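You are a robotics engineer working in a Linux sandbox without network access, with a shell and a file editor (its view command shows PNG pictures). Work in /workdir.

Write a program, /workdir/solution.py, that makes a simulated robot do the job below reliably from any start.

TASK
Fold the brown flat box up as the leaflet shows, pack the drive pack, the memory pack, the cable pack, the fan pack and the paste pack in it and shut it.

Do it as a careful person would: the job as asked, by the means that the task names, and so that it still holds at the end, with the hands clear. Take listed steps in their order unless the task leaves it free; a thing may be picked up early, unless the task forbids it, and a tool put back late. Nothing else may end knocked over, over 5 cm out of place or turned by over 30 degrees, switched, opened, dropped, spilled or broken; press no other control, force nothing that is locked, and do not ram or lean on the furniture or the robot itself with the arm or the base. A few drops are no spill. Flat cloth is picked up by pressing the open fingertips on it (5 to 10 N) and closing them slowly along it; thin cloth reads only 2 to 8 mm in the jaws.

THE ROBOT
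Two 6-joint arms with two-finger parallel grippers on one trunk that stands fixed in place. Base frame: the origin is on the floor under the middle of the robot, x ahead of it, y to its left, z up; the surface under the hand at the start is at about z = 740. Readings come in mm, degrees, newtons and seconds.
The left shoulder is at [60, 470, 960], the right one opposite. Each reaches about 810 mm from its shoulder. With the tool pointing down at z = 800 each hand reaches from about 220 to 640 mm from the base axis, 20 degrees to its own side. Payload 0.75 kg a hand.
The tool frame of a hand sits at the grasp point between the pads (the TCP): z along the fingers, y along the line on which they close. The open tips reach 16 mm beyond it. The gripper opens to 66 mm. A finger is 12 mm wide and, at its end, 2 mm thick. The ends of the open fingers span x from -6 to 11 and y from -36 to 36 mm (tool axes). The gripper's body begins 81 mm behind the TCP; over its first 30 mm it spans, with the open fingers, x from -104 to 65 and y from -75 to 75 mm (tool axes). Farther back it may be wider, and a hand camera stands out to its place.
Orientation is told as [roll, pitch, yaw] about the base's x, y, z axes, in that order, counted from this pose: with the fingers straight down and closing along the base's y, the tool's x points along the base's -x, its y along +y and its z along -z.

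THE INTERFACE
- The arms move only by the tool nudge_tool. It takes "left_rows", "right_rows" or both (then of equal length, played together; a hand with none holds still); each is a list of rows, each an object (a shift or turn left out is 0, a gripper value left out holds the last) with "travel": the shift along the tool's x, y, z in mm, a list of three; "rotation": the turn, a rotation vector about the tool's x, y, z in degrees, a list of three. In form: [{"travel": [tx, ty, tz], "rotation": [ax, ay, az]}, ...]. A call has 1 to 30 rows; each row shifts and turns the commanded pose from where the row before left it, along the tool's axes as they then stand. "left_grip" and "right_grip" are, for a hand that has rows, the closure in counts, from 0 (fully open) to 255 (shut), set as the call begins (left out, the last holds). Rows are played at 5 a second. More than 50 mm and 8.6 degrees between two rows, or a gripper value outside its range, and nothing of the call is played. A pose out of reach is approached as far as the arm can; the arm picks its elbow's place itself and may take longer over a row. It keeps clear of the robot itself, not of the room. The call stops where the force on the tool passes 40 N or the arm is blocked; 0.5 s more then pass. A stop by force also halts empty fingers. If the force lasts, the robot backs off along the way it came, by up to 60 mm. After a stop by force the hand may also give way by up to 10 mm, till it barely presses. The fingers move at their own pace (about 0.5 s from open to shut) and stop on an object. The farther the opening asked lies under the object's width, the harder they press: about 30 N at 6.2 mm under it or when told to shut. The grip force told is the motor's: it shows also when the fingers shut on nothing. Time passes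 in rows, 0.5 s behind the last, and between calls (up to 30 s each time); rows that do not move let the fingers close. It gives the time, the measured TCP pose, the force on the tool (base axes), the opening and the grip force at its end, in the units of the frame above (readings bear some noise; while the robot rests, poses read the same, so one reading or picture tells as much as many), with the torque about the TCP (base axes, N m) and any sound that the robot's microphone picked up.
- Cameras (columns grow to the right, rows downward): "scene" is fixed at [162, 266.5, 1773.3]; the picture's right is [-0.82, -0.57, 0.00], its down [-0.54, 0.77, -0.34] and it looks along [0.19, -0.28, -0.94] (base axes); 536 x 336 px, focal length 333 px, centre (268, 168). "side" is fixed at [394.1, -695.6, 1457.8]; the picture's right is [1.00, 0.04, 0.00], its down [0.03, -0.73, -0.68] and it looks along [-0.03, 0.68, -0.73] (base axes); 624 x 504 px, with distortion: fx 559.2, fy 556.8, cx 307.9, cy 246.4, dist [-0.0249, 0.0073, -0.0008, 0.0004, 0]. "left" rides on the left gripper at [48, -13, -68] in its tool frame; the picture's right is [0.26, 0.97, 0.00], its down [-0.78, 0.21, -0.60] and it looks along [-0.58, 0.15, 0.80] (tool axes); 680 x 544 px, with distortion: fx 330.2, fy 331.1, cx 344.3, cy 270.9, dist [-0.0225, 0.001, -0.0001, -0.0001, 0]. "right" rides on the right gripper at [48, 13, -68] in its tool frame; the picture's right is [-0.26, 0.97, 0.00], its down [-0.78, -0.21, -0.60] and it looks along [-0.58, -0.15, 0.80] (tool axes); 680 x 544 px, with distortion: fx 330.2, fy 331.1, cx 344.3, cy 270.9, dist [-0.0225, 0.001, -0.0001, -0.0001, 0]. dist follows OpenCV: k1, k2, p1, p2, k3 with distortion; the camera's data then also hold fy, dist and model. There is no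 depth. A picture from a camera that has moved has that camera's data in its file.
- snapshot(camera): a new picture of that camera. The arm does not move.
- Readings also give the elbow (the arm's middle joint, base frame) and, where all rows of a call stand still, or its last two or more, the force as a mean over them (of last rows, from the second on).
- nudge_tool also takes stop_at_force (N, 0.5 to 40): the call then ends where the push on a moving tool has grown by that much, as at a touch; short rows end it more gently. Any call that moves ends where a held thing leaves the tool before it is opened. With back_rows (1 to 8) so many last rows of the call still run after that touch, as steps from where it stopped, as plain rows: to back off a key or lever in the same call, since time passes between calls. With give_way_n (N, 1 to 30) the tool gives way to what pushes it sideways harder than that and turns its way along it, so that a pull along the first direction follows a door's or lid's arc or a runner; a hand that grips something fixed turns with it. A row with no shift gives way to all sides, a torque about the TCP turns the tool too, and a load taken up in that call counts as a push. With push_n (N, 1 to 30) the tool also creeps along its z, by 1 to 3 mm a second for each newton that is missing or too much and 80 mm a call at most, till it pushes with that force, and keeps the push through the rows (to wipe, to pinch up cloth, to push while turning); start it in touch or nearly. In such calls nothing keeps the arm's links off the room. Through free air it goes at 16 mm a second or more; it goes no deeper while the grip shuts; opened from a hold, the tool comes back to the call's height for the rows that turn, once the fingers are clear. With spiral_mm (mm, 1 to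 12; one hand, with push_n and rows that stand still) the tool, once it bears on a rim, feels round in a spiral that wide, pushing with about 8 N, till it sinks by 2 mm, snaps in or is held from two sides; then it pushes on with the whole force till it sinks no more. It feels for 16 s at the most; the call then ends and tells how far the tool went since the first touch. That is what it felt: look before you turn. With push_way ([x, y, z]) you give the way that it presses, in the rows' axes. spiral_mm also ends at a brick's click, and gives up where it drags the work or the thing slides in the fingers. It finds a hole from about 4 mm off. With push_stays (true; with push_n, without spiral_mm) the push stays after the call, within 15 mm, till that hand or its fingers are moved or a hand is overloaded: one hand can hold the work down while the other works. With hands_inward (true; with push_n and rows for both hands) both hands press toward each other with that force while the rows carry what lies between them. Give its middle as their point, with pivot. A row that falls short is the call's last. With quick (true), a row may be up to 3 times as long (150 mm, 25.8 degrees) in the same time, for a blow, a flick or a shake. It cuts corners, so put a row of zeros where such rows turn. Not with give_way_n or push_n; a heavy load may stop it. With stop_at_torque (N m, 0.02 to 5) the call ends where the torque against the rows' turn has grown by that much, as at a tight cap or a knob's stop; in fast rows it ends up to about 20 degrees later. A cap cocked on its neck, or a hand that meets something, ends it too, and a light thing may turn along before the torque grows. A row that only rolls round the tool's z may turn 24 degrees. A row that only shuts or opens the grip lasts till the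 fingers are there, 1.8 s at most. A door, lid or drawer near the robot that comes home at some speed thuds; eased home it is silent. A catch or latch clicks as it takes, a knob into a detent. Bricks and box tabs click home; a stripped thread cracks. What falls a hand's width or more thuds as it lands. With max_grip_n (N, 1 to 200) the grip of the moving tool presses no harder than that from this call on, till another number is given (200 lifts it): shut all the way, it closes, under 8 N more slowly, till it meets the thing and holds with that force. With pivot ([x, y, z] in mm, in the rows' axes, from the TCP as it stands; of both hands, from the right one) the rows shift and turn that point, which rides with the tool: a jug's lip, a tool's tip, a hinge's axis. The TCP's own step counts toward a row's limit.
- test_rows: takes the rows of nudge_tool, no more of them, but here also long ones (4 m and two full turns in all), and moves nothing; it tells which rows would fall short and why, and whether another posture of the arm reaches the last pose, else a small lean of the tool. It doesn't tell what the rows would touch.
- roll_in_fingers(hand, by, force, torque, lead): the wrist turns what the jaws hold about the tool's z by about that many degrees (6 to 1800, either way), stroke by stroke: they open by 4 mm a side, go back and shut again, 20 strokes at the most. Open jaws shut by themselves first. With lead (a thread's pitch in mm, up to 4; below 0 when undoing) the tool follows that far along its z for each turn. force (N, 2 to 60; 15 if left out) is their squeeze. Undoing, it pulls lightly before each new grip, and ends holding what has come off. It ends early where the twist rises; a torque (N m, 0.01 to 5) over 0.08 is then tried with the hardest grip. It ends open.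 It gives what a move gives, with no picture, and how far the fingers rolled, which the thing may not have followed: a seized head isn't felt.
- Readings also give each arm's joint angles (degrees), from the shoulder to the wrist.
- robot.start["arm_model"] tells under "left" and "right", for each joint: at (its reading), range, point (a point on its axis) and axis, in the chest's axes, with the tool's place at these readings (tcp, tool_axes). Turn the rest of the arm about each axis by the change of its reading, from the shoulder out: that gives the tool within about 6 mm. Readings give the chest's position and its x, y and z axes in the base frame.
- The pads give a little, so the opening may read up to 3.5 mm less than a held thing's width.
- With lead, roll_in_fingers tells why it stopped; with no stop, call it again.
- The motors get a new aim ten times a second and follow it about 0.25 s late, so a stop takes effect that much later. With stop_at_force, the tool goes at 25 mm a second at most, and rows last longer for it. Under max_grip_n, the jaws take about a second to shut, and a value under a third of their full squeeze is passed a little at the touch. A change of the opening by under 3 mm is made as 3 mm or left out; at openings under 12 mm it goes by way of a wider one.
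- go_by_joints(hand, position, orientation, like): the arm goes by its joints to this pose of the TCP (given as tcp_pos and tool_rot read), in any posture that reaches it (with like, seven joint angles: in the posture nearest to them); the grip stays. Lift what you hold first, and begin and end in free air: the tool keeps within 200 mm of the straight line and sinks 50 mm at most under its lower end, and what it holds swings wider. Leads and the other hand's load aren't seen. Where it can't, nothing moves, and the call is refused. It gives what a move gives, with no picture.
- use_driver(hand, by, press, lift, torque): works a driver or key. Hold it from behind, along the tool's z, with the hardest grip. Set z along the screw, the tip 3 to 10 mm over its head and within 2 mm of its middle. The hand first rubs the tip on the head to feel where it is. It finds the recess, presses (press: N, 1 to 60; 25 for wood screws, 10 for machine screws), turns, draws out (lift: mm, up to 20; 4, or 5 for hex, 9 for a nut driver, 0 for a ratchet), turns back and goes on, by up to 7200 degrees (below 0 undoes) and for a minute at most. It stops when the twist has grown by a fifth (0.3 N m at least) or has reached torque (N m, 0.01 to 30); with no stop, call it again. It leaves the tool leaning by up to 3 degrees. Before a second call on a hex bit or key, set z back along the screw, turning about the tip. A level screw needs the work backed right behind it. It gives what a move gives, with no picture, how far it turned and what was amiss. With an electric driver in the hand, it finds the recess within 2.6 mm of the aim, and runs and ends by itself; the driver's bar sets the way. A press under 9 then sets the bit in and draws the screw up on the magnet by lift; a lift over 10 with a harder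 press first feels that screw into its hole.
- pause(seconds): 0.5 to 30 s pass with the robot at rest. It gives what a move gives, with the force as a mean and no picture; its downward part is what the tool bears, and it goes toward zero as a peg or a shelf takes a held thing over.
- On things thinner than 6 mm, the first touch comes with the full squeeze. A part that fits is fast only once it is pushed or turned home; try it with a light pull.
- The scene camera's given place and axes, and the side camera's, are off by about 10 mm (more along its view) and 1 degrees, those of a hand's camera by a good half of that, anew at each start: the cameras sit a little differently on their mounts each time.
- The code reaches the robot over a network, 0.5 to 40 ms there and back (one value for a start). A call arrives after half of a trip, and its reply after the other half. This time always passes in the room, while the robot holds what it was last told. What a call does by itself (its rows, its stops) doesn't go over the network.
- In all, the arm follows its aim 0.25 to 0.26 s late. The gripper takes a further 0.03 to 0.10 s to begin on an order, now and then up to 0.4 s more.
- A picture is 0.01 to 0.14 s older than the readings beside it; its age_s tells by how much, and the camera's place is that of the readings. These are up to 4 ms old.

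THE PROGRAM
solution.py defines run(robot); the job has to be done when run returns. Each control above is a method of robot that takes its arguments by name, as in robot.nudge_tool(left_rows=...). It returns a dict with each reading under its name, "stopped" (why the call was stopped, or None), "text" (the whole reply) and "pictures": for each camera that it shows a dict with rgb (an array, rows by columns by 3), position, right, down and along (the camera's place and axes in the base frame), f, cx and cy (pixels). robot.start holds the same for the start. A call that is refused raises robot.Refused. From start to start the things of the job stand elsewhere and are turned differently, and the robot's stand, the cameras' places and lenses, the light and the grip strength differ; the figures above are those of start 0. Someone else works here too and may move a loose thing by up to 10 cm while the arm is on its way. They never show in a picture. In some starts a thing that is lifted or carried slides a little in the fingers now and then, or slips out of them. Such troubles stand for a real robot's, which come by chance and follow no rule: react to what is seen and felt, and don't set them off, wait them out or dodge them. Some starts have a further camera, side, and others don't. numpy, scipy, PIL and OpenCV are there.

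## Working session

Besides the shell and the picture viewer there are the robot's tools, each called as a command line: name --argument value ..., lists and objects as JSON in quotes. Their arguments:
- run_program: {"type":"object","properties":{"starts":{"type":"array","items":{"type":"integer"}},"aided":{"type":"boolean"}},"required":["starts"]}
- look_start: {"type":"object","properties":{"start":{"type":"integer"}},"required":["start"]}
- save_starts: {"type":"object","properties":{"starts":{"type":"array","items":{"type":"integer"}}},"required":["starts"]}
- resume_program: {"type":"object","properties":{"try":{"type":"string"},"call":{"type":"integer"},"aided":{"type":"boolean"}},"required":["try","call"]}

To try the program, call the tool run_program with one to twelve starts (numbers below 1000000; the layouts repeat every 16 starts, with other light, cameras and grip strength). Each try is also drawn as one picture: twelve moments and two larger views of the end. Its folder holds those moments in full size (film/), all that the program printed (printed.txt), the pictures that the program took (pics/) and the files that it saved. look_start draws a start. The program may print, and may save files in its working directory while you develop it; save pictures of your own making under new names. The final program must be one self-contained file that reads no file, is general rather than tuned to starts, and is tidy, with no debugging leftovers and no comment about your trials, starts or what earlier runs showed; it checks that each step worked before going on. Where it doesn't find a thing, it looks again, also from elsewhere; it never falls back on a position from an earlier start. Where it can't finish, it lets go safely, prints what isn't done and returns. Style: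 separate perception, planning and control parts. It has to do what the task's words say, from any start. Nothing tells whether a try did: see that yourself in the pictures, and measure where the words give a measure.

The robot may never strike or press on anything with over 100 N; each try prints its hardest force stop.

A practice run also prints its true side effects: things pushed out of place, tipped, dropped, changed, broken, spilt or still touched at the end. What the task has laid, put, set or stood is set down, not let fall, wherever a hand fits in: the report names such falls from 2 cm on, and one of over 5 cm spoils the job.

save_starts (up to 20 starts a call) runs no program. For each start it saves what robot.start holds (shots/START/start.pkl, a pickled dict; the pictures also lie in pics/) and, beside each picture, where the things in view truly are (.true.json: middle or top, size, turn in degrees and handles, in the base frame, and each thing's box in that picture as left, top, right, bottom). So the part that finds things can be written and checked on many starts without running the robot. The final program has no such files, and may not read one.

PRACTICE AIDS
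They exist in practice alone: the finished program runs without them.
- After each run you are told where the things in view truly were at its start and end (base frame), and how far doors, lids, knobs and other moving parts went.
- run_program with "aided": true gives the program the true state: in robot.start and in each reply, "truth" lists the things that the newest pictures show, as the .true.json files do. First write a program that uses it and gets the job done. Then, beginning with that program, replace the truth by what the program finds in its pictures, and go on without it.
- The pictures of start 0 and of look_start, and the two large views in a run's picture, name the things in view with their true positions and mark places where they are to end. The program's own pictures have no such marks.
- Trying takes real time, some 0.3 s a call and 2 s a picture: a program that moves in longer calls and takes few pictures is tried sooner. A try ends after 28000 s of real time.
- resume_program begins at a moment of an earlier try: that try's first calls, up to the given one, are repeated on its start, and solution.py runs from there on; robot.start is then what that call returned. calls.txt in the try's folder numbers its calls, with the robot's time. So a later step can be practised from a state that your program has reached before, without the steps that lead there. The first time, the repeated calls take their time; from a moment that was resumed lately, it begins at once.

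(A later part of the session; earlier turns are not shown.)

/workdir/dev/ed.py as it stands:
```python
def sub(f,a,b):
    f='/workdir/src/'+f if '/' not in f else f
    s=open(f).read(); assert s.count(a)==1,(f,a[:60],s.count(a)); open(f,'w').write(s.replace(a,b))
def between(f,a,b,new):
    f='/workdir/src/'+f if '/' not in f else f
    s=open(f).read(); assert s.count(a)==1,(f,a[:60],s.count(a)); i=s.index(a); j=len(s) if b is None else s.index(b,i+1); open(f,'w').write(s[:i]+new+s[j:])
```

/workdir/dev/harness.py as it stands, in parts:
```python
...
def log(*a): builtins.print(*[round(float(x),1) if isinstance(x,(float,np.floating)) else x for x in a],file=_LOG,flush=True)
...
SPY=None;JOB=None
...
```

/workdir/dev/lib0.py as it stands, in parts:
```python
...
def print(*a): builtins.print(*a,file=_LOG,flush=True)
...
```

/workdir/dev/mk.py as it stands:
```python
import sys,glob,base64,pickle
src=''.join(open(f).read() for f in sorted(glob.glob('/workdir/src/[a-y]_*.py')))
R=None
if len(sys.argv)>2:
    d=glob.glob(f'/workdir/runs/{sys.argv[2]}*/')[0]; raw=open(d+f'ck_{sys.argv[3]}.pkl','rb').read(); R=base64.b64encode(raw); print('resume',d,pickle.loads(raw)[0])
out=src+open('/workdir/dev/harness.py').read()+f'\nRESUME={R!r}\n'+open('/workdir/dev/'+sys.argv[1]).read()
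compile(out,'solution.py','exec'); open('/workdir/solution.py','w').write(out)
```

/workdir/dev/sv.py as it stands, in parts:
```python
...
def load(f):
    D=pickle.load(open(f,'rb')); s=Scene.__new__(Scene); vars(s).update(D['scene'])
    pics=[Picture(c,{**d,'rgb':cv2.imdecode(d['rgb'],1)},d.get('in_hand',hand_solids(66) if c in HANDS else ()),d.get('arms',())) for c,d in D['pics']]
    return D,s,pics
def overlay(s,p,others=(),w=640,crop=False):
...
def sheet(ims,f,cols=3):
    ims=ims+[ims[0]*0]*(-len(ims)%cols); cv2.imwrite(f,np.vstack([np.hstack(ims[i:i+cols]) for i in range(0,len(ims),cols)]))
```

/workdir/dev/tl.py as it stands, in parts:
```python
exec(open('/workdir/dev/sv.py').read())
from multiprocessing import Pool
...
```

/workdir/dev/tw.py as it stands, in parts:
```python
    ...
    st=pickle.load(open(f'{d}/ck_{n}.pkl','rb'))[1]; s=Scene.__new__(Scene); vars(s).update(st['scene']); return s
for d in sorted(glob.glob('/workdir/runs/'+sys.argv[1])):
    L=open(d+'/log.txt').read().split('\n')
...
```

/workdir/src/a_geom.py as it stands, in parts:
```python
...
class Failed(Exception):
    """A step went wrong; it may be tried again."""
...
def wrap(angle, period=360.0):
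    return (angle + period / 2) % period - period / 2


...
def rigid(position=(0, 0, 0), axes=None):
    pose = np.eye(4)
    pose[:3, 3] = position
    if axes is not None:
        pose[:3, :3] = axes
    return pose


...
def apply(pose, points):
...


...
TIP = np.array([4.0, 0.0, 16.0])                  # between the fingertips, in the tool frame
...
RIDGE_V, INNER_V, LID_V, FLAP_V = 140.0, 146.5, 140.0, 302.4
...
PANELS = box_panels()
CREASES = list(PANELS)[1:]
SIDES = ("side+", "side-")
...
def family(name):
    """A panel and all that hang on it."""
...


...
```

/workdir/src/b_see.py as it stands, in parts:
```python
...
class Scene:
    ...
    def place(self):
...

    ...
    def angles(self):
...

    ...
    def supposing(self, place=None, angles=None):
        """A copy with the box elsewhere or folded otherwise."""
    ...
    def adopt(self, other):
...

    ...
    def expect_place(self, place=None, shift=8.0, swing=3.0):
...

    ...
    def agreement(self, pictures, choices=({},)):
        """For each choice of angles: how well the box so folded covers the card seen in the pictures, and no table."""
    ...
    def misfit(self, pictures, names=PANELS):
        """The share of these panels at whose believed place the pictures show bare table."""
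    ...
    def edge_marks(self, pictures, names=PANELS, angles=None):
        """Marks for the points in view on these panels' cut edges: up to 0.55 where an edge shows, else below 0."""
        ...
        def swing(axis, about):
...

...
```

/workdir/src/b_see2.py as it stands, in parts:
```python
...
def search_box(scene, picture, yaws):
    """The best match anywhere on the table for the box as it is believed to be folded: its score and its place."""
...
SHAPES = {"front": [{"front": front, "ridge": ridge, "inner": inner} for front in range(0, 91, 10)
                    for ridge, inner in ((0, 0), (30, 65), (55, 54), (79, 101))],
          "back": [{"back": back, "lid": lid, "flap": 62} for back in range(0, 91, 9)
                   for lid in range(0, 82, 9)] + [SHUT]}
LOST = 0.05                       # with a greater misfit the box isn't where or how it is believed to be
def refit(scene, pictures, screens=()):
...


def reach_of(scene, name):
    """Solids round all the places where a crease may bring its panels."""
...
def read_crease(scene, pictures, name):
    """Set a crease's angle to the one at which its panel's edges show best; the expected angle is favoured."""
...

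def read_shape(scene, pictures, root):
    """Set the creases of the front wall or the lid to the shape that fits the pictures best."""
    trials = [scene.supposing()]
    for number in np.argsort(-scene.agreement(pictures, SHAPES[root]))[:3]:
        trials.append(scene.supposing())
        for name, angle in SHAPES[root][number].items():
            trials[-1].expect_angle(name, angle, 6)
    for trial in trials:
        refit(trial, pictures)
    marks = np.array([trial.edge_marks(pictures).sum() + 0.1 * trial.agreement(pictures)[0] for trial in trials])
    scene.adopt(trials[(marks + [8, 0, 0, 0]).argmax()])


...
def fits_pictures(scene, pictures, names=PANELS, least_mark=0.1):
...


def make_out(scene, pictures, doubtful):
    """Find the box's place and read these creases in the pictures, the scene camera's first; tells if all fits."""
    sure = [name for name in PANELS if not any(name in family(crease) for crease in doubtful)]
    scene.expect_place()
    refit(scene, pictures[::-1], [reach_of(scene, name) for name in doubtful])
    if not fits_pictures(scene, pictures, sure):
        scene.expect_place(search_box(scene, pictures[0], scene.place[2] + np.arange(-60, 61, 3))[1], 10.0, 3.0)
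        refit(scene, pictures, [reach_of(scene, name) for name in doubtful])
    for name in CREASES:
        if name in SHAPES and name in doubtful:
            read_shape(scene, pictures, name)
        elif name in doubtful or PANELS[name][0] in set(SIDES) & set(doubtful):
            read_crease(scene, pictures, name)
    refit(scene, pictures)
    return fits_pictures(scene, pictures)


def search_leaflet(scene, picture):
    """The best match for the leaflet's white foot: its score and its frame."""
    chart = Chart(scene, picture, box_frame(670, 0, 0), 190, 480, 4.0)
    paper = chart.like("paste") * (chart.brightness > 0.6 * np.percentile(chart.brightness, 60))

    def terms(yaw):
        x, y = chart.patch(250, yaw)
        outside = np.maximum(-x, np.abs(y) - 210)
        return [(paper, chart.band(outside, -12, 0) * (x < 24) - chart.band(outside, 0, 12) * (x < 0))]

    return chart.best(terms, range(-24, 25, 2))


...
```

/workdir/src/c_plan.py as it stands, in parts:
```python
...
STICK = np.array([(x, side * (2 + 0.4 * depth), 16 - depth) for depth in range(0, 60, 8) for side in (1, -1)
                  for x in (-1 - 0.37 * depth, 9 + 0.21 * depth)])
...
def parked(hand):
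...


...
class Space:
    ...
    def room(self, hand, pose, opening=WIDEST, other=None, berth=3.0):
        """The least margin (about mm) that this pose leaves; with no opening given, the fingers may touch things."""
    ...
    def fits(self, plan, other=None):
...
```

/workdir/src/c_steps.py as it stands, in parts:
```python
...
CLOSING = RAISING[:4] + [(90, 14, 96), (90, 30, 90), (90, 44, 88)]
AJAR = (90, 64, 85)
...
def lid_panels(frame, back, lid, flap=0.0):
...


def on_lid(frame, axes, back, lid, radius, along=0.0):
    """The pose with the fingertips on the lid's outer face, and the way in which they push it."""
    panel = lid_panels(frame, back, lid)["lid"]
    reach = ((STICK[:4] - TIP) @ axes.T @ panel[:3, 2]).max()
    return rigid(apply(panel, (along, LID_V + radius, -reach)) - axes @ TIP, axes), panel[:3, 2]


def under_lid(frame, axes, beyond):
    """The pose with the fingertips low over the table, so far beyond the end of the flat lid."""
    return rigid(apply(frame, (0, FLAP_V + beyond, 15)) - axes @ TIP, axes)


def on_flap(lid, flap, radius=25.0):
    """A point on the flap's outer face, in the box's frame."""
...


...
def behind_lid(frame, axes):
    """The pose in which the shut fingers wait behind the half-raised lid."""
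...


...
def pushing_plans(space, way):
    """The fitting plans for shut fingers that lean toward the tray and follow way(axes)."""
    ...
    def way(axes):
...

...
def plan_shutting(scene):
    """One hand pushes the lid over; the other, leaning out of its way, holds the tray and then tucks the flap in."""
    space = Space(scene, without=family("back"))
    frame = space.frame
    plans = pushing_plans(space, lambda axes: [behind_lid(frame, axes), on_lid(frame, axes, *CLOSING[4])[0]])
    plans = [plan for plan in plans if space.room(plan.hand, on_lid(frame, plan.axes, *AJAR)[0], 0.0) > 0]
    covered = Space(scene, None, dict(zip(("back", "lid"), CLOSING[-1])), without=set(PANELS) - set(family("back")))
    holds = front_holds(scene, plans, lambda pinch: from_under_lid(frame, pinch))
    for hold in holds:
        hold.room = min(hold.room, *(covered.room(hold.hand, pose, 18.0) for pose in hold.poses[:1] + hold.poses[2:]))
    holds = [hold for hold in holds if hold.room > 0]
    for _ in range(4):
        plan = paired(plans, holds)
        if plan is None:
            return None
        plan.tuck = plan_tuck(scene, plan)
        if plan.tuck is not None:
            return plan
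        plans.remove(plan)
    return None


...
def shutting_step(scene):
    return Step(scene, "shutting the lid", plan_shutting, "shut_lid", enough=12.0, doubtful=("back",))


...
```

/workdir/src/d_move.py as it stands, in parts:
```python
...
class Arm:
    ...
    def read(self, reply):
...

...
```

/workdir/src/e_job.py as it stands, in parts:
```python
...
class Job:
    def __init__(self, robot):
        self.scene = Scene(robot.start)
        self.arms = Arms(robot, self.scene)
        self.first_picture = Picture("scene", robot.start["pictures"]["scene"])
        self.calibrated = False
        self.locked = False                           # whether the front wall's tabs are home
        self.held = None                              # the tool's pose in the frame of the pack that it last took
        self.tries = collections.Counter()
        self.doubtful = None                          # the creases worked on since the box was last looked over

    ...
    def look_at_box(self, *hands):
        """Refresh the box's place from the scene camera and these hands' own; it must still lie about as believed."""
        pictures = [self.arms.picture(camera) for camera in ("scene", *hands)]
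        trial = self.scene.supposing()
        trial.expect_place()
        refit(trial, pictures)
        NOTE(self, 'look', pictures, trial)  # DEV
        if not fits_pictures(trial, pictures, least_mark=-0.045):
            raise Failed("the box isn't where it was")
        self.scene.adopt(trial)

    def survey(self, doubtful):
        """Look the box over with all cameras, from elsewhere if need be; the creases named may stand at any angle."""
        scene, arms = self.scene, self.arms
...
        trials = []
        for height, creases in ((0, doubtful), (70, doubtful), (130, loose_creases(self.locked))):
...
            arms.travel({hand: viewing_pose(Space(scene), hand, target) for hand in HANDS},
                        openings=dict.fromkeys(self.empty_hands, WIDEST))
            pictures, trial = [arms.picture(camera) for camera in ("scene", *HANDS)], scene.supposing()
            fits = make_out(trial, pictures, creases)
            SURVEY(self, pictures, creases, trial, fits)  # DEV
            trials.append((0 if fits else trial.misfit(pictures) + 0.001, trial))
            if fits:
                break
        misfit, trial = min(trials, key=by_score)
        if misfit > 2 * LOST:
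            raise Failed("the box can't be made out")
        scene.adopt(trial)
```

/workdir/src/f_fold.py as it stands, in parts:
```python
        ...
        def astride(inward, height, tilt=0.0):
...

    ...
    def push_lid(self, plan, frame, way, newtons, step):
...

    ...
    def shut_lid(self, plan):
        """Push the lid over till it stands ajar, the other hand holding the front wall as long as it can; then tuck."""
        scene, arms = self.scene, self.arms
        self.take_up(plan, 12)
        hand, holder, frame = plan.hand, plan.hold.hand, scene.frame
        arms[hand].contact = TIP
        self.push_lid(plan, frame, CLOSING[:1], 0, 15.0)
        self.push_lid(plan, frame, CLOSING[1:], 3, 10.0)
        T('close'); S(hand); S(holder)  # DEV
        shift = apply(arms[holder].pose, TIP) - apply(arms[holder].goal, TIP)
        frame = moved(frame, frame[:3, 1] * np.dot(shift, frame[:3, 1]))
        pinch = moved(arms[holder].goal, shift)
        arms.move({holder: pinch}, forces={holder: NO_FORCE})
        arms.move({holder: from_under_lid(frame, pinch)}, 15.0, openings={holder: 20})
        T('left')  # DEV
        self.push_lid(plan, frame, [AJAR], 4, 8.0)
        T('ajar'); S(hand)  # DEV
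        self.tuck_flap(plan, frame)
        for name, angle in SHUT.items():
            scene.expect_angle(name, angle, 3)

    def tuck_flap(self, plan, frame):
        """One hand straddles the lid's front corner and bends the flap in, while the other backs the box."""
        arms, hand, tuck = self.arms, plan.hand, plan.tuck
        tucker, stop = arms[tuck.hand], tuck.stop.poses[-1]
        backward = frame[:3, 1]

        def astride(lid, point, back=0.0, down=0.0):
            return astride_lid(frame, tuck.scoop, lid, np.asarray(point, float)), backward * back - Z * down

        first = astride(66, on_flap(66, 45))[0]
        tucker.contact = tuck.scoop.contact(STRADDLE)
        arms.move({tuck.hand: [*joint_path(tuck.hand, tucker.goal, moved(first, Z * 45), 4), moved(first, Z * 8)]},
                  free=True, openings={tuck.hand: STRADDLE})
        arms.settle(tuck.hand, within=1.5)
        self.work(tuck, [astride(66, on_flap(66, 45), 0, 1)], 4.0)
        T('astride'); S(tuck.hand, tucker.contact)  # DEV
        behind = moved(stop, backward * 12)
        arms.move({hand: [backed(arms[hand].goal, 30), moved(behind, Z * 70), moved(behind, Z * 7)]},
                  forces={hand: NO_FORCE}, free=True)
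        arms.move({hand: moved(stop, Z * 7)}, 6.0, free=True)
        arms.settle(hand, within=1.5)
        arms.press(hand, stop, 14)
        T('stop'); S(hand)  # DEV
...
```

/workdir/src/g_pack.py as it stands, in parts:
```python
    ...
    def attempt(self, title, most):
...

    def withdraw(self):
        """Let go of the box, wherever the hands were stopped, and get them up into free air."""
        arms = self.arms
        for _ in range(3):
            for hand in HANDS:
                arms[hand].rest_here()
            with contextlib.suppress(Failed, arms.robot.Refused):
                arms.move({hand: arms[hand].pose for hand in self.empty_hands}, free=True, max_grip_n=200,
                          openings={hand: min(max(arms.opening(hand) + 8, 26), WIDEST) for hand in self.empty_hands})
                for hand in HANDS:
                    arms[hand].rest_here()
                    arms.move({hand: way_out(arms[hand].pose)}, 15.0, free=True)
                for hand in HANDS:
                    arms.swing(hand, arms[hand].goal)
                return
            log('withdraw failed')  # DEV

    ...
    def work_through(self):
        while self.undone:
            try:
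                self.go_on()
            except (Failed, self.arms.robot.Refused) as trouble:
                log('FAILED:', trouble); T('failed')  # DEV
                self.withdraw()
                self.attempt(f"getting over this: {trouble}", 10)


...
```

```bash
cd /workdir && grep -h SURVEY runs/06[0236]_*/log.txt | grep -o 'm -\?[0-9.]*/[0-9]*' | awk -F'[ /]' '{print $3,$2}' | sort -n | head -4 | tr '\n' ';'; grep -h SURVEY runs/06[0236]_*/log.txt | grep -o 'm -\?[0-9.]*/[0-9]*' | awk -F'[ /]' '{print $2,$3}' | sort -n | head -6 | tr '\n' ';'; python3 - <<'E'
exec(open('/workdir/dev/ed.py').read())
sub('b_see2.py','''def read_shape(scene, pictures, root):''','''def evidence(scene, pictures):
    """How well the believed box agrees with the pictures, in its edges and in its colour."""
    return scene.edge_marks(pictures).sum() + 0.1 * scene.agreement(pictures)[0]


def read_shape(scene, pictures, root):''')
sub('b_see2.py','np.array([trial.edge_marks(pictures).sum() + 0.1 * trial.agreement(pictures)[0] for trial in trials])','np.array([evidence(trial, pictures) for trial in trials])')
between('b_see2.py','def make_out(','def search_leaflet','''def read_creases(scene, pictures, doubtful):
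    for name in CREASES:
        if name in SHAPES and name in doubtful:
            read_shape(scene, pictures, name)
        elif name in doubtful or PANELS[name][0] in set(SIDES) & set(doubtful):
            read_crease(scene, pictures, name)
    refit(scene, pictures)


def make_out(scene, pictures, doubtful):
    """Find the box's place and read these creases in the pictures, the scene camera's first; tells if all fits."""
    sure = [name for name in PANELS if not any(name in family(crease) for crease in doubtful)]
    scene.expect_place()
    near = scene.supposing()
    refit(near, pictures[::-1], [reach_of(near, name) for name in doubtful])
    trials = [near]
    if not fits_pictures(near, pictures, sure):
        far = scene.supposing()
        far.expect_place(search_box(far, pictures[0], far.place[2] + np.arange(-60, 61, 3))[1], 10.0, 3.0)
        refit(far, pictures, [reach_of(far, name) for name in doubtful])
        trials += [far, scene.supposing()]
    for trial in trials:
        read_creases(trial, pictures, doubtful)
    scene.adopt(max(trials, key=lambda trial: evidence(trial, pictures)))
    return fits_pictures(scene, pictures) and scene.edge_marks(pictures).sum() > 10


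''')
between('e_job.py','            trials.append((0 if fits','        scene.adopt(trial)\n\n    # ---- the packs' if False else None,'''            if fits:
                scene.adopt(trial)
                return
            if trial.misfit(pictures) < 2 * LOST:
                trials.append((evidence(trial, pictures), trial))
        if not trials or max(trials, key=by_score)[0] < 100:
            raise Failed("the box can't be made out")
        scene.adopt(max(trials, key=by_score)[1])
''')
E
tail -22 src/e_job.py; cat > dev/tv.py <<'E'
exec(open('/workdir/dev/sv.py').read())
import time
fs=[f for p in sys.argv[2:] for f in sorted(glob.glob('/workdir/runs/'+p))][::int(sys.argv[1])]; ev=[]
for f in fs:
    D,s,P=load(f); t=time.process_time(); ok=make_out(s,P,D['doubtful']); t=time.process_time()-t
    e=np.r_[s.place[:2]-D['place'][:2],wrap(s.place[2]-D['place'][2])] if D['place'] is not None else np.zeros(3)
    bad={n:(round(s.angles[n]),round(a)) for n,a in D['angles'].items() if abs(s.angles[n]-a)>12 and n not in('ridge','inner')}
    ev.append(evidence(s,P))
    if len(fs)<8 or not ok or bad or np.abs(e).max()>7: print(f[14:],ok,e,bad,'ev %.0f'%ev[-1],'m %.0f'%s.edge_marks(P).sum(),'back %.0f lid %.0f'%(s.angles['back'],s.angles['lid']),'%.1fs'%t)
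print(len(fs),'evidence',np.percentile(ev,[0,5,50,100]))
E
python3 dev/tv.py 1 '068_start55/d_06[89]*survey.pkl'
```

```text
156 0.28;185 0.34;188 0.31;201 0.35;0.25 204;0.25 681;0.25 693;0.26 256;0.26 579;0.26 608;        self.scene.adopt(trial)

    def survey(self, doubtful):
        """Look the box over with all cameras, from elsewhere if need be; the creases named may stand at any angle."""
        scene, arms = self.scene, self.arms
        at_lid = any(name in family("back") for name in doubtful)
        trials = []
        for height, creases in ((0, doubtful), (70, doubtful), (130, loose_creases(self.locked))):
            target = apply(scene.frame, (0, 150 if at_lid else 0, height))
            arms.travel({hand: viewing_pose(Space(scene), hand, target) for hand in HANDS},
                        openings=dict.fromkeys(self.empty_hands, WIDEST))
            pictures, trial = [arms.picture(camera) for camera in ("scene", *HANDS)], scene.supposing()
            fits = make_out(trial, pictures, creases)
            SURVEY(self, pictures, creases, trial, fits)  # DEV
            if fits:
                scene.adopt(trial)
                return
            if trial.misfit(pictures) < 2 * LOST:
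                trials.append((evidence(trial, pictures), trial))
        if not trials or max(trials, key=by_score)[0] < 100:
            raise Failed("the box can't be made out")
        scene.adopt(max(trials, key=by_score)[1])
068_start55/d_0685_survey.pkl True [ 2. -6. -1.] {} ev 1220 m 107 back 50 lid 28 6.7s
068_start55/d_0689_survey.pkl True [ 2. -7. -1.] {} ev 961 m 129 back 45 lid 34 7.7s
068_start55/d_0693_survey.pkl True [ 2. -6. -1.] {} ev 866 m 188 back 44 lid 36 10.8s
3 evidence [ 866.  875.  961. 1220.]
```

```bash
cd /workdir && cat > /tmp/v.py <<'E'
exec(open('/workdir/dev/sv.py').read())
D,s,P=load('/workdir/runs/068_start55/d_0685_survey.pkl'); b=s.supposing(); make_out(s,P,D['doubtful'])
t=b.supposing(None,{'back':80.6,'lid':32}); print(D['angles']); print('truth ev',evidence(t,P),t.edge_marks(P).sum(),'est',evidence(s,P),s.edge_marks(P).sum())
A=b.agreement(P,SHAPES['back']); M=np.array([b.edge_marks(P,angles=a).sum() for a in SHAPES['back']])
for V in (A,M,M+.1*A): print([(SHAPES['back'][i]['back'],SHAPES['back'][i]['lid'],round(V[i])) for i in np.argsort(-V)[:6]])
sheet([overlay(s,p,[t],420) for p in P],'/tmp/o.png')
E
python3 /tmp/v.py
```

```text
{'wing-': 91.7, 'side-': 89.1, 'front ear-': 89.6, 'back ear-': 96.7, 'flap': 58.4, 'ridge': 87.6, 'lid': 31.6, 'inner': 91.7, 'front': 89.5}
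truth ev 800.0225967407227 -34.596153 est 1220.3627700805664 107.05027
[(72, 0, 10987), (54, 27, 10936), (45, 36, 10851), (63, 9, 10753), (63, 18, 10746), (72, 9, 10498)]
[(45, 36, 77), (54, 27, 54), (63, 9, 49), (54, 18, 47), (89, 92, 42), (72, 0, 26)]
[(45, 36, 1162), (54, 27, 1148), (72, 0, 1125), (63, 9, 1124), (54, 18, 1091), (63, 18, 1072)]
```

View /tmp/o.png

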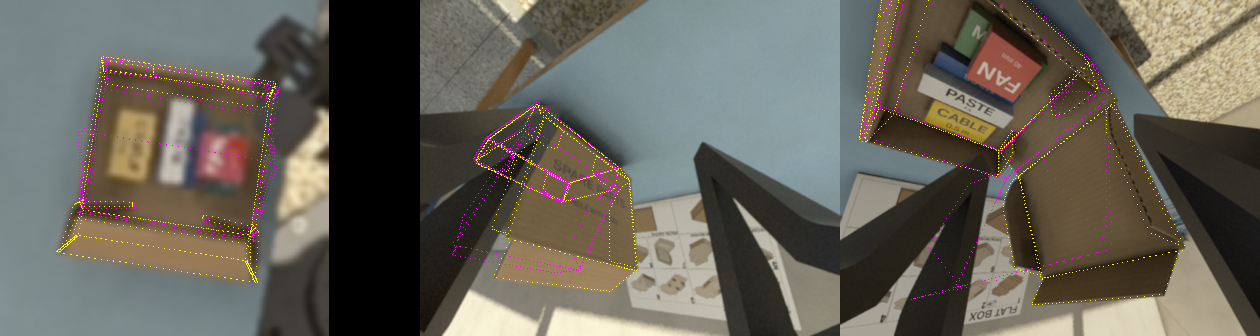

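```bash
cd /workdir && python3 dev/tv.py 6 '06[36]_*/d_*survey.pkl' | cut -c1-170
```

```text
063_start43/d_0181_survey.pkl True [1. 5. 0.] {'front ear-': (0, -14)} ev 1658 m 172 back -0 lid -0 0.8s
063_start44/d_0131_survey.pkl True [ 7.  2. -0.] {} ev 1932 m 226 back -0 lid -0 0.5s
063_start44/d_0290_survey.pkl True [7. 1. 1.] {} ev 1888 m 205 back -0 lid -0 0.5s
063_start44/d_0429_survey.pkl True [8. 2. 1.] {} ev 1514 m 162 back 33 lid 4 7.7s
066_start56/d_0618_survey.pkl True [-0.  1. -0.] {'lid': (79, 94), 'back': (101, 88)} ev 860 m 86 back 101 lid 79 2.4s
066_start60/d_0300_survey.pkl True [8. 1. 1.] {} ev 2044 m 237 back -0 lid -0 0.6s
066_start60/d_0429_survey.pkl True [10.  1.  0.] {} ev 1700 m 181 back 33 lid 5 2.5s
80 evidence [ 782. 1203. 1911. 2780.]
```

```bash
cd /workdir && python3 - <<'E'
exec(open('/workdir/dev/ed.py').read())
sub('e_job.py','max(trials, key=by_score)[0] < 100:','max(trials, key=by_score)[0] < 400:')
sub('g_pack.py','''    def withdraw(self):
        """Let go of the box, wherever the hands were stopped, and get them up into free air."""''','''    def withdraw(self, park=False):
        """Let go of the box, wherever the hands were stopped, and get them up into free air, or back to their sides."""''')
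sub('g_pack.py','''                    arms.swing(hand, arms[hand].goal)
                return''','''                    arms.swing(hand, parked(hand) if park else arms[hand].goal)
                return''')
sub('g_pack.py','''                self.withdraw()
                self.attempt(f"getting over this: {trouble}", 10)''','''                title = f"getting over this: {trouble}"
                self.withdraw(park=self.tries[title] % 4 == 3)
                self.attempt(title, 10)''')
E
cat > dev/y6.py <<'E'
def main(j):
    j.doubtful=None
    tf=Job.tuck_flap; n=[0]
    def tuck(self,plan,frame):
        global on_flap
        n[0]+=1
        if n[0]==1: raise Failed('emulated')
        of=on_flap
        if n[0]==2: on_flap=lambda lid,flap,radius=25.0: of(lid,min(flap,55),radius)
        try: tf(self,plan,frame)
        finally: on_flap=of
    Job.tuck_flap=tuck
    try: j.work_through(); log('DONE',SPY.clock,SPY.n,SPY.pics)
    except GivenUp as e: log('GIVEN UP',e)
E
python3 dev/mk.py y6.py 066_start55 23
```

```text
resume /workdir/runs/066_start55/ 555
```

resume_program --try "066_start55" --call 555 --aided true

```text
start 55: the program ran to its end; ended at 1212 s after 178 calls; force stops 0; side effects: none; picture: runs/069_start55/film.png
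truly, at the start (base frame, mm): brown flat box middle [439.0, -99.0, 741.0], turned 3.0 degrees; drive pack middle [583.0, 351.0, 748.0], turned -17.0 degrees; brown flat box inside top [439.0, -97.0, 743.0], turned 3.0 degrees; memory pack middle [423.0, 327.0, 748.0], turned -133.0 degrees; cable pack middle [607.0, -329.0, 749.0], turned -16.0 degrees; fan pack middle [461.0, -379.0, 749.0], turned -83.0 degrees; paste pack middle [405.0, 466.0, 749.0], turned 15.0 degrees; brown flat box front wall middle [445.0, -212.0, 741.0], turned to -0.0 degrees (shut 90.0, open 0.0); brown flat box left front ear middle [317.0, -218.0, 741.0], turned to -0.0 degrees (shut 90.0, open 0.0); brown flat box left side middle [311.0, -105.0, 741.0], turned to 0.0 degrees (shut 90.0, open 0.0); brown flat box wall top middle [446.0, -242.0, 741.0], turned to -0.0 degrees (shut 90.0, open 0.0); brown flat box inner wall middle [448.0, -271.0, 741.0], turned to -0.0 degrees (shut 90.0, open 0.0); brown flat box back wall middle [434.0, 14.0, 741.0], turned to -0.0 degrees (shut 90.0, open 0.0); brown flat box left lid wing middle [311.0, 120.0, 741.0], turned to 0.0 degrees (shut 90.0, open 0.0); brown flat box right front ear middle [573.0, -205.0, 741.0], turned to -0.0 degrees (shut 90.0, open 0.0); brown flat box left back ear middle [306.0, 7.0, 741.0], turned to 0.0 degrees (shut 90.0, open 0.0)
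truly, at the end (base frame, mm): brown flat box middle [395.0, -181.0, 741.0], turned -27.0 degrees; drive pack middle [399.0, -174.0, 751.0], turned 153.0 degrees; brown flat box inside top [395.0, -180.0, 743.0], turned -27.0 degrees; memory pack middle [350.0, -150.0, 751.0], turned -26.0 degrees; cable pack middle [446.0, -203.0, 752.0], turned -29.0 degrees; fan pack middle [351.0, -153.0, 768.0], turned -116.0 degrees; paste pack middle [400.0, -177.0, 769.0], turned 154.0 degrees; brown flat box left lid wing middle [360.0, -22.0, 858.0], turned to 73.8 degrees (shut 90.0, open 0.0); brown flat box lid flap middle [464.0, -44.0, 952.0], turned to 26.2 degrees (shut 90.0, open 0.0); brown flat box wall top middle [357.0, -256.0, 795.0], turned to 84.1 degrees (shut 90.0, open 0.0); brown flat box lid middle [460.0, -51.0, 851.0], turned to 46.8 degrees (shut 90.0, open 0.0); brown flat box left back ear middle [365.0, -77.0, 769.0], turned to 97.1 degrees (shut 90.0, open 0.0); brown flat box front wall middle [355.0, -259.0, 768.0], turned to 89.5 degrees (shut 90.0, open 0.0); brown flat box inner wall middle [359.0, -252.0, 769.0], turned to 95.0 degrees (shut 90.0, open 0.0); brown flat box left side middle [303.0, -135.0, 768.0], turned to 88.9 degrees (shut 90.0, open 0.0); brown flat box back wall middle [444.0, -84.0, 756.0], turned to 33.0 degrees (shut 90.0, open 0.0)
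truly, parts that move: brown flat box front wall turns from 90 (shut) to 0 (open) degrees: -0 at the start, -0 to 90.5 on the way, 89.5 at the end; brown flat box left front ear turns from 90 (shut) to 0 (open) degrees: -0 at the start, -0 to 89.6 on the way, 89.6 at the end; brown flat box left side turns from 90 (shut) to 0 (open) degrees: 0 at the start, 0 to 89.2 on the way, 88.9 at the end; brown flat box wall top turns from 90 (shut) to 0 (open) degrees: -0 at the start, -0 to 88.8 on the way, 84.1 at the end; brown flat box inner wall turns from 90 (shut) to 0 (open) degrees: -0 at the start, -0 to 95.5 on the way, 95 at the end; brown flat box back wall turns from 90 (shut) to 0 (open) degrees: -0 at the start, -0 to 90.7 on the way, 33 at the end; brown flat box left lid wing turns from 90 (shut) to 0 (open) degrees: 0 at the start, 0 to 91.8 on the way, 73.8 at the end; brown flat box right front ear turns from 90 (shut) to 0 (open) degrees: -0 at the start, -0 to -0 on the way, -0 at the end
```

```bash
cd /workdir && grep -v -E '^      |tuck -?[0-9]|look est' runs/069_start55/log.txt | sed -E 's/ (fwall|innerwall|walltop|[-+]side|[-+]fear)=-?[0-9]+//g' | cut -c1-190 | head -60
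```

```text
CK 23 555
>> shutting the lid worth 21.9
left room 20.0 pen 0.0 hold front 7.4 5.5
[569] close (418, -67, 741, 2, 0) bwall=91 -wing=92 lid=44 flap=58 +wing=96
[571] left (418, -67, 741, 2, 0) bwall=91 -bear=97 -wing=92 lid=44 flap=58 +bear=97 +wing=96
[572] ajar (418, -67, 741, 2, 0) bwall=91 -bear=97 -wing=92 lid=65 flap=58 +bear=97 +wing=96
FAILED: emulated
[572] failed (418, -67, 741, 2, 0) bwall=91 -bear=97 -wing=92 lid=65 flap=58 +bear=97 +wing=96
[581] t=869 SURVEY [417 -76   2] e [ 2.9 -6.5 -0.4] mf 0.001 m 0.28/378 ridge=62(88) inner=104(92) back=46(47) lid=32(32) flap=58(58) wing+=97 wing-=92(92)
CK 25 581
>> shutting the lid worth 20.2
left room 20.0 pen 0.0 hold front 5.7 5.5
[594] close (414, -70, 741, 3, 0) bwall=85 -wing=92 lid=54 flap=58 +wing=96
[596] left (414, -70, 741, 3, 0) bwall=85 -bear=97 -wing=92 lid=54 flap=58 +bear=97 +wing=96
[597] ajar (414, -70, 741, 3, 0) bwall=91 -bear=97 -wing=92 lid=67 flap=58 +bear=97 +wing=96
[602] astride (414, -70, 741, 3, 0) bwall=91 -bear=97 -wing=92 lid=68 flap=58 +wing=96
[609] stop (414, -76, 741, 3, 0) bwall=91 -bear=97 lid=63 flap=58 +bear=97 +wing=96
[617] tucked (415, -75, 741, 3, 0) bwall=90 lid=89 flap=-2 +bear=97 +wing=96
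[625] t=935 SURVEY [417 -86   2] e [ 1.7 -5.8 -0.6] mf 0.001 m 0.15/390 ridge=62(87) inner=104(92) back=52(52) lid=53(52) flap=60(26) wing+=97(96) wing-=92(92)
CK 26 625
>> move for shutting the lid [416.7 -85.8   2.4] -> [418. -45.   7.] 21.0
carry right front [416.7 -85.8   2.4] -> [418. -45.   7.] 20.0 1.4
[639] t=952 SURVEY [418 -46   7] e [ 2.2 -5.9 -1. ] mf 0.000 m 0.15/403 ridge=61(85) inner=104(94) flap=59(26)
CK 27 639
>> shutting the lid worth 25.9
left room 20.0 pen 0.0 hold front 11.4 5.5
[651] close (438, -56, 741, -2, 0) bwall=63 -bear=101 lid=60 flap=26 +wing=95
[653] left (440, -57, 741, -1, 0) bwall=67 -bear=120 lid=58 flap=26 +bear=118 +wing=95
[654] ajar (430, -116, 741, 2, 0) bwall=66 -bear=116 lid=58 flap=26 +bear=111 +wing=95
[659] astride (430, -172, 742, -12, 0) bwall=26 -bear=97 lid=71 flap=26 +bear=97 +wing=95
[664] stop (430, -172, 741, -12, 0) bwall=24 -bear=97 lid=72 flap=26 +bear=97 +wing=95
[672] tucked (396, -181, 741, -26, 0) bwall=32 -bear=97 lid=48 +bear=97
[680] t=1006 SURVEY NOFIT [ 422 -165   63] e [27.3 16.5 89.8] mf 0.040 m 0.01/290 ridge=61(84) inner=104(95) back=60(33) lid=26(47) flap=62(26) wing+=97(95) wing-=92(74)
[684] t=1014 SURVEY NOFIT [ 390 -185  -28] e [-4.6 -3.7 -0.8] mf 0.015 m -0.03/372 ridge=61(84) inner=104(95) back=61(33) lid=10(47) flap=60(26) wing+=97(95) wing-=92(74)
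[688] t=1023 SURVEY [ 395 -187  -28] e [-0.1 -5.8 -1. ] mf 0.000 m 0.37/391 ridge=61(84) inner=104(95) back=32(33) lid=47(47) flap=27(26) be+=97 wing+=98(95) be-=95(97) wing-=72(74)
CK 28 688
FAILED: there is no room for the hands
[688] failed (395, -181, 741, -27, 0) bwall=33 -bear=97 -wing=74 lid=47 flap=26 +wing=95
[697] t=1061 SURVEY [ 395 -188  -27] e [ 0.1 -6.9 -0.1] mf 0.000 m 0.31/440 ridge=60(84) inner=104(95)
CK 30 697
FAILED: there is no room for the hands
[697] failed (395, -181, 741, -27, 0) bwall=33 -bear=97 -wing=74 lid=47 flap=26
[706] t=1098 SURVEY [ 395 -188  -27] e [-0.3 -7.2 -0.1] mf 0.000 m 0.32/444 ridge=60(84) inner=105(95)
CK 32 706
FAILED: there is no room for the hands
[706] failed (395, -181, 741, -27, 0) bwall=33 -bear=97 -wing=74 lid=47 flap=26
[715] t=1135 SURVEY [ 395 -188  -27] e [-0.4 -7.3 -0.1] mf 0.000 m 0.32/439 ridge=59(84) inner=105(95)
CK 34 715
FAILED: there is no room for the hands
[715] failed (395, -181, 741, -27, 0) bwall=33 -bear=97 -wing=74 lid=47 flap=26
[724] t=1175 SURVEY [ 394 -188  -27] e [-0.6 -7.4 -0.1] mf 0.000 m 0.32/442 ridge=58(84) inner=106(95)
CK 36 724
FAILED: there is no room for the hands
[724] failed (395, -181, 741, -27, 0) bwall=33 -bear=97 -wing=74 lid=47 flap=26
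[733] t=1211 SURVEY [ 394 -188  -27] e [-0.8 -7.4 -0.1] mf 0.000 m 0.31/432 ridge=57(84) inner=106(95)
CK 38 733
GIVEN UP moving for shutting the lid
```

```bash
cd /workdir && cp -r src /tmp/src_before_reclose && python3 - <<'E'
exec(open('/workdir/dev/ed.py').read())
between('c_steps.py','def on_lid(','def under_lid','''def closing_way(angles):
    """The fingertips' way in shutting the lid. One that is bent from an earlier try goes over by the back wall."""
    back, lid = angles["back"], max(angles["lid"], CLOSING[-1][1])
    if angles["lid"] < 20:
        return CLOSING
    return [(back - 20, 0, -14), (70, 0, -12), (90, 0, -8), (90, 0, 3), (90, lid, 12), (90, lid, 88)]


def on_lid(frame, axes, back, lid, radius):
    """The pose with the fingertips on the outer face of the lid or the back wall, and the way in which they push."""
    panel = lid_panels(frame, back, lid)["lid" if radius > 0 else "back"]
    reach = ((STICK[:4] - TIP) @ axes.T @ panel[:3, 2]).max()
    return rigid(apply(panel, (0, LID_V + radius, -reach)) - axes @ TIP, axes), panel[:3, 2]


''')
sub('c_steps.py','''    frame = space.frame
    plans = pushing_plans(space, lambda axes: [behind_lid(frame, axes), on_lid(frame, axes, *CLOSING[4])[0]])
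    plans = [plan for plan in plans if space.room(plan.hand, on_lid(frame, plan.axes, *AJAR)[0], 0.0) > 0]
''','''    frame, ends = space.frame, (closing_way(scene.angles)[0], AJAR)
    plans = pushing_plans(space, lambda axes: [behind_lid(frame, axes), on_lid(frame, axes, *CLOSING[4])[0]])
    plans = [plan for plan in plans
             if all(space.room(plan.hand, on_lid(frame, plan.axes, *end)[0], 0.0) > 0 for end in ends)]
''')
sub('c_steps.py','"shut_lid", enough=12.0, doubtful=("back",))','"shut_lid", enough=12.0, doubtful=("back", "flap"))')
sub('f_fold.py','''        hand, holder, frame = plan.hand, plan.hold.hand, scene.frame
        arms[hand].contact = TIP
        self.push_lid(plan, frame, CLOSING[:1], 0, 15.0)
        self.push_lid(plan, frame, CLOSING[1:], 3, 10.0)''','''        hand, holder, frame, way = plan.hand, plan.hold.hand, scene.frame, closing_way(scene.angles)
        arms[hand].contact = TIP
        self.push_lid(plan, frame, way[:1], 0, 15.0)
        self.push_lid(plan, frame, way[1:], 3, 10.0)''')
sub('f_fold.py','''        first = astride(66, on_flap(66, 45))[0]''','''        before_flap = on_flap(66, min(45, self.scene.angles["flap"] - 10))
        first = astride(66, before_flap)[0]''')
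sub('f_fold.py','astride(66, on_flap(66, 45), 0, 1)','astride(66, before_flap, 0, 1)')
E
sed -i 's/n=\[0\]/n=[1]/' dev/y6.py; python3 dev/final.py; python3 dev/mk.py y6.py 066_start55 23
```

```text
2819 lines; 0 over 120; longest 120
resume /workdir/runs/066_start55/ 555
```

resume_program --try "066_start55" --call 555 --aided true

```text
start 55: the program ran to its end; ended at 1216 s after 214 calls; force stops 2, the hardest at 42 N; side effects: none; picture: runs/070_start55/film.png
truly, at the start (base frame, mm): brown flat box middle [439.0, -99.0, 741.0], turned 3.0 degrees; drive pack middle [583.0, 351.0, 748.0], turned -17.0 degrees; brown flat box inside top [439.0, -97.0, 743.0], turned 3.0 degrees; memory pack middle [423.0, 327.0, 748.0], turned -133.0 degrees; cable pack middle [607.0, -329.0, 749.0], turned -16.0 degrees; fan pack middle [461.0, -379.0, 749.0], turned -83.0 degrees; paste pack middle [405.0, 466.0, 749.0], turned 15.0 degrees; brown flat box front wall middle [445.0, -212.0, 741.0], turned to -0.0 degrees (shut 90.0, open 0.0); brown flat box left front ear middle [317.0, -218.0, 741.0], turned to -0.0 degrees (shut 90.0, open 0.0); brown flat box left side middle [311.0, -105.0, 741.0], turned to 0.0 degrees (shut 90.0, open 0.0); brown flat box wall top middle [446.0, -242.0, 741.0], turned to -0.0 degrees (shut 90.0, open 0.0); brown flat box inner wall middle [448.0, -271.0, 741.0], turned to -0.0 degrees (shut 90.0, open 0.0); brown flat box back wall middle [434.0, 14.0, 741.0], turned to -0.0 degrees (shut 90.0, open 0.0); brown flat box left lid wing middle [311.0, 120.0, 741.0], turned to 0.0 degrees (shut 90.0, open 0.0); brown flat box right front ear middle [573.0, -205.0, 741.0], turned to -0.0 degrees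 (shut 90.0, open 0.0); brown flat box left back ear middle [306.0, 7.0, 741.0], turned to 0.0 degrees (shut 90.0, open 0.0)
truly, at the end (base frame, mm): brown flat box middle [423.0, -31.0, 741.0], turned 23.0 degrees; drive pack middle [423.0, -31.0, 751.0], turned -157.0 degrees; brown flat box inside top [422.0, -29.0, 743.0], turned 23.0 degrees; memory pack middle [384.0, -48.0, 751.0], turned 23.0 degrees; cable pack middle [474.0, -11.0, 752.0], turned 21.0 degrees; fan pack middle [357.0, -62.0, 764.0], turned -67.0 degrees; paste pack middle [427.0, -34.0, 769.0], turned -157.0 degrees; brown flat box left lid wing middle [301.0, 6.0, 860.0], turned to 87.7 degrees (shut 90.0, open 0.0); brown flat box left side middle [329.0, -70.0, 768.0], turned to 89.1 degrees (shut 90.0, open 0.0); brown flat box lid flap middle [392.0, 42.0, 962.0], turned to -1.3 degrees (shut 90.0, open 0.0); brown flat box left back ear middle [324.0, 18.0, 768.0], turned to 88.9 degrees (shut 90.0, open 0.0); brown flat box lid middle [383.0, 63.0, 861.0], turned to 53.8 degrees (shut 90.0, open 0.0); brown flat box left front ear middle [389.0, -136.0, 768.0], turned to 89.6 degrees (shut 90.0, open 0.0); brown flat box wall top middle [456.0, -108.0, 795.0], turned to 84.2 degrees (shut 90.0, open 0.0); brown flat box inner wall middle [454.0, -104.0, 769.0], turned to 94.9 degrees (shut 90.0, open 0.0); brown flat box back wall middle [383.0, 65.0, 762.0], turned to 49.5 degrees (shut 90.0, open 0.0)
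truly, parts that move: brown flat box front wall turns from 90 (shut) to 0 (open) degrees: -0 at the start, -0 to 89.7 on the way, 89.5 at the end; brown flat box left front ear turns from 90 (shut) to 0 (open) degrees: -0 at the start, -0 to 89.6 on the way, 89.6 at the end; brown flat box left side turns from 90 (shut) to 0 (open) degrees: 0 at the start, 0 to 89.3 on the way, 89.1 at the end; brown flat box wall top turns from 90 (shut) to 0 (open) degrees: -0 at the start, -0 to 88.8 on the way, 84.2 at the end; brown flat box inner wall turns from 90 (shut) to 0 (open) degrees: -0 at the start, -0 to 95.5 on the way, 94.9 at the end; brown flat box back wall turns from 90 (shut) to 0 (open) degrees: -0 at the start, -0 to 90.7 on the way, 49.5 at the end; brown flat box left lid wing turns from 90 (shut) to 0 (open) degrees: 0 at the start, 0 to 91.7 on the way, 87.7 at the end; brown flat box right front ear turns from 90 (shut) to 0 (open) degrees: -0 at the start, -0 to -0 on the way, -0 at the end
```

```bash
cd /workdir && grep -v -E '^      |tuck -?[0-9]|look est| room ' runs/070_start55/log.txt | sed -E 's/ (fwall|innerwall|walltop|[-+]side|[-+]fear|ridge|inner)=-?[0-9()]+//g' | cut -c1-170 | head -34
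```

```text
CK 23 555
>> shutting the lid worth 21.9
[568] close (418, -65, 741, 2, 0) bwall=91 -wing=92 lid=44 flap=58 +wing=96
[570] left (418, -65, 741, 2, 0) bwall=91 -bear=97 -wing=92 lid=44 flap=58 +bear=97 +wing=96
[571] ajar (418, -65, 741, 2, 0) bwall=91 -bear=97 -wing=92 lid=65 flap=58 +bear=97 +wing=96
[576] astride (418, -65, 741, 2, 0) bwall=91 -bear=97 -wing=92 lid=65 flap=58 +wing=96
[582] stop (418, -71, 741, 3, 0) bwall=91 -bear=97 lid=64 flap=61 +bear=97 +wing=96
[590] tucked (419, -71, 741, 3, 0) bwall=90 lid=88 flap=3 +bear=97 +wing=96
[594]   ROUTE ['left', 'right'] 4
[598] t=895 SURVEY [421 -82   2] e [ 2.  -6.1 -0.5] mf 0.000 m 0.23/400 back=49(49) lid=50(49) flap=29(29) be+=99(89) wing+=97(96) wing-=93(92)
CK 24 598
>> move for shutting the lid [421.  -82.1   2.5] -> [436. -45.  21.] None
carry right side- [421.  -82.1   2.5] -> [436. -45.  21.] 20.0 0.8
[616] t=943 SURVEY [437 -47  21] e [ 2.  -6.5 -1.1] mf 0.000 m 0.32/409 be+=98(89)
CK 25 616
>> shutting the lid worth 18.7
[627] close (438, -42, 741, 20, 0) bwall=84 lid=61 flap=29 +wing=96
[629] left (438, -42, 741, 20, 0) bwall=83 -bear=90 lid=61 flap=29 +bear=90 +wing=96
[630] ajar (438, -42, 741, 20, 0) bwall=85 -bear=90 lid=72 flap=29 +bear=89 +wing=95
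[632] astride (438, -42, 741, 20, 0) bwall=85 -bear=90 lid=72 flap=29 +wing=95
[638] stop (440, -47, 741, 20, 0) bwall=86 -bear=90 lid=70 flap=29 +bear=89
[646] tucked (440, -53, 741, 21, 0) bwall=90 -bear=90 lid=89
[654] t=1002 SURVEY [441 -58  20] e [ 1.8 -5.  -1.1] mf 0.001 m 0.24/396 back=50(50) lid=52(52) flap=28(26) wing+=97 wing-=93(88)
CK 26 654
>> shutting the lid worth 18.7
[666] close (445, -57, 741, 18, 0) bwall=83 lid=63 flap=26 +wing=95
[668] left (444, -57, 741, 19, 0) bwall=83 -bear=90 lid=63 flap=26 +bear=90 +wing=95
[669] ajar (444, -57, 741, 19, 0) bwall=85 -bear=90 lid=72 flap=26 +bear=90 +wing=95
[671] astride (444, -57, 741, 19, 0) bwall=86 -bear=90 lid=73 flap=26 +wing=95
[678] stop (444, -60, 741, 19, 0) bwall=85 -bear=89 lid=71 flap=26 +bear=89
[686] tucked (445, -53, 741, 18, 0) bwall=88 -bear=90 lid=92 flap=-32
[694] t=1064 SURVEY [446 -59  17] e [ 2.5 -5.  -0.5] mf 0.002 m 0.26/420 back=51(50) lid=53(54) flap=1(-1) wing+=97 wing-=93(88)
CK 27 694
>> shutting the lid worth 18.7
```

```bash
cd /workdir && python3 dev/final.py && wc -l solution.py && head -40 solution.py | cut -c1-200 && ls runs | tail -8
```

```text
2819 lines; 0 over 120; longest 120
2818 solution.py
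"""Fold a flat mailer box, put five packs into it and shut it, with two soft arms.

Lengths are in mm and angles in degrees; poses are 4 x 4 matrices in the base frame.
"""
import collections
import contextlib
import copy
import functools
import itertools
import math
import operator
import re

import cv2
import numpy as np
from scipy.ndimage import map_coordinates
from scipy.optimize import least_squares
from scipy.spatial import ConvexHull, cKDTree
from scipy.spatial.distance import cdist
from scipy.spatial.transform import Rotation

TABLE = 740.0
HANDS = ("left", "right")
X, Y, Z = np.eye(3)
by_score = operator.itemgetter(0)


class Failed(Exception):
    """A step went wrong; it may be tried again."""


class GivenUp(Exception):
    """A step went wrong too often."""


# ============================================================ geometry

def sin(angle):
    return math.sin(math.radians(angle))

066_start62
066_start63
066_start64
066_start65
067_start56
068_start55
069_start55
070_start55
```

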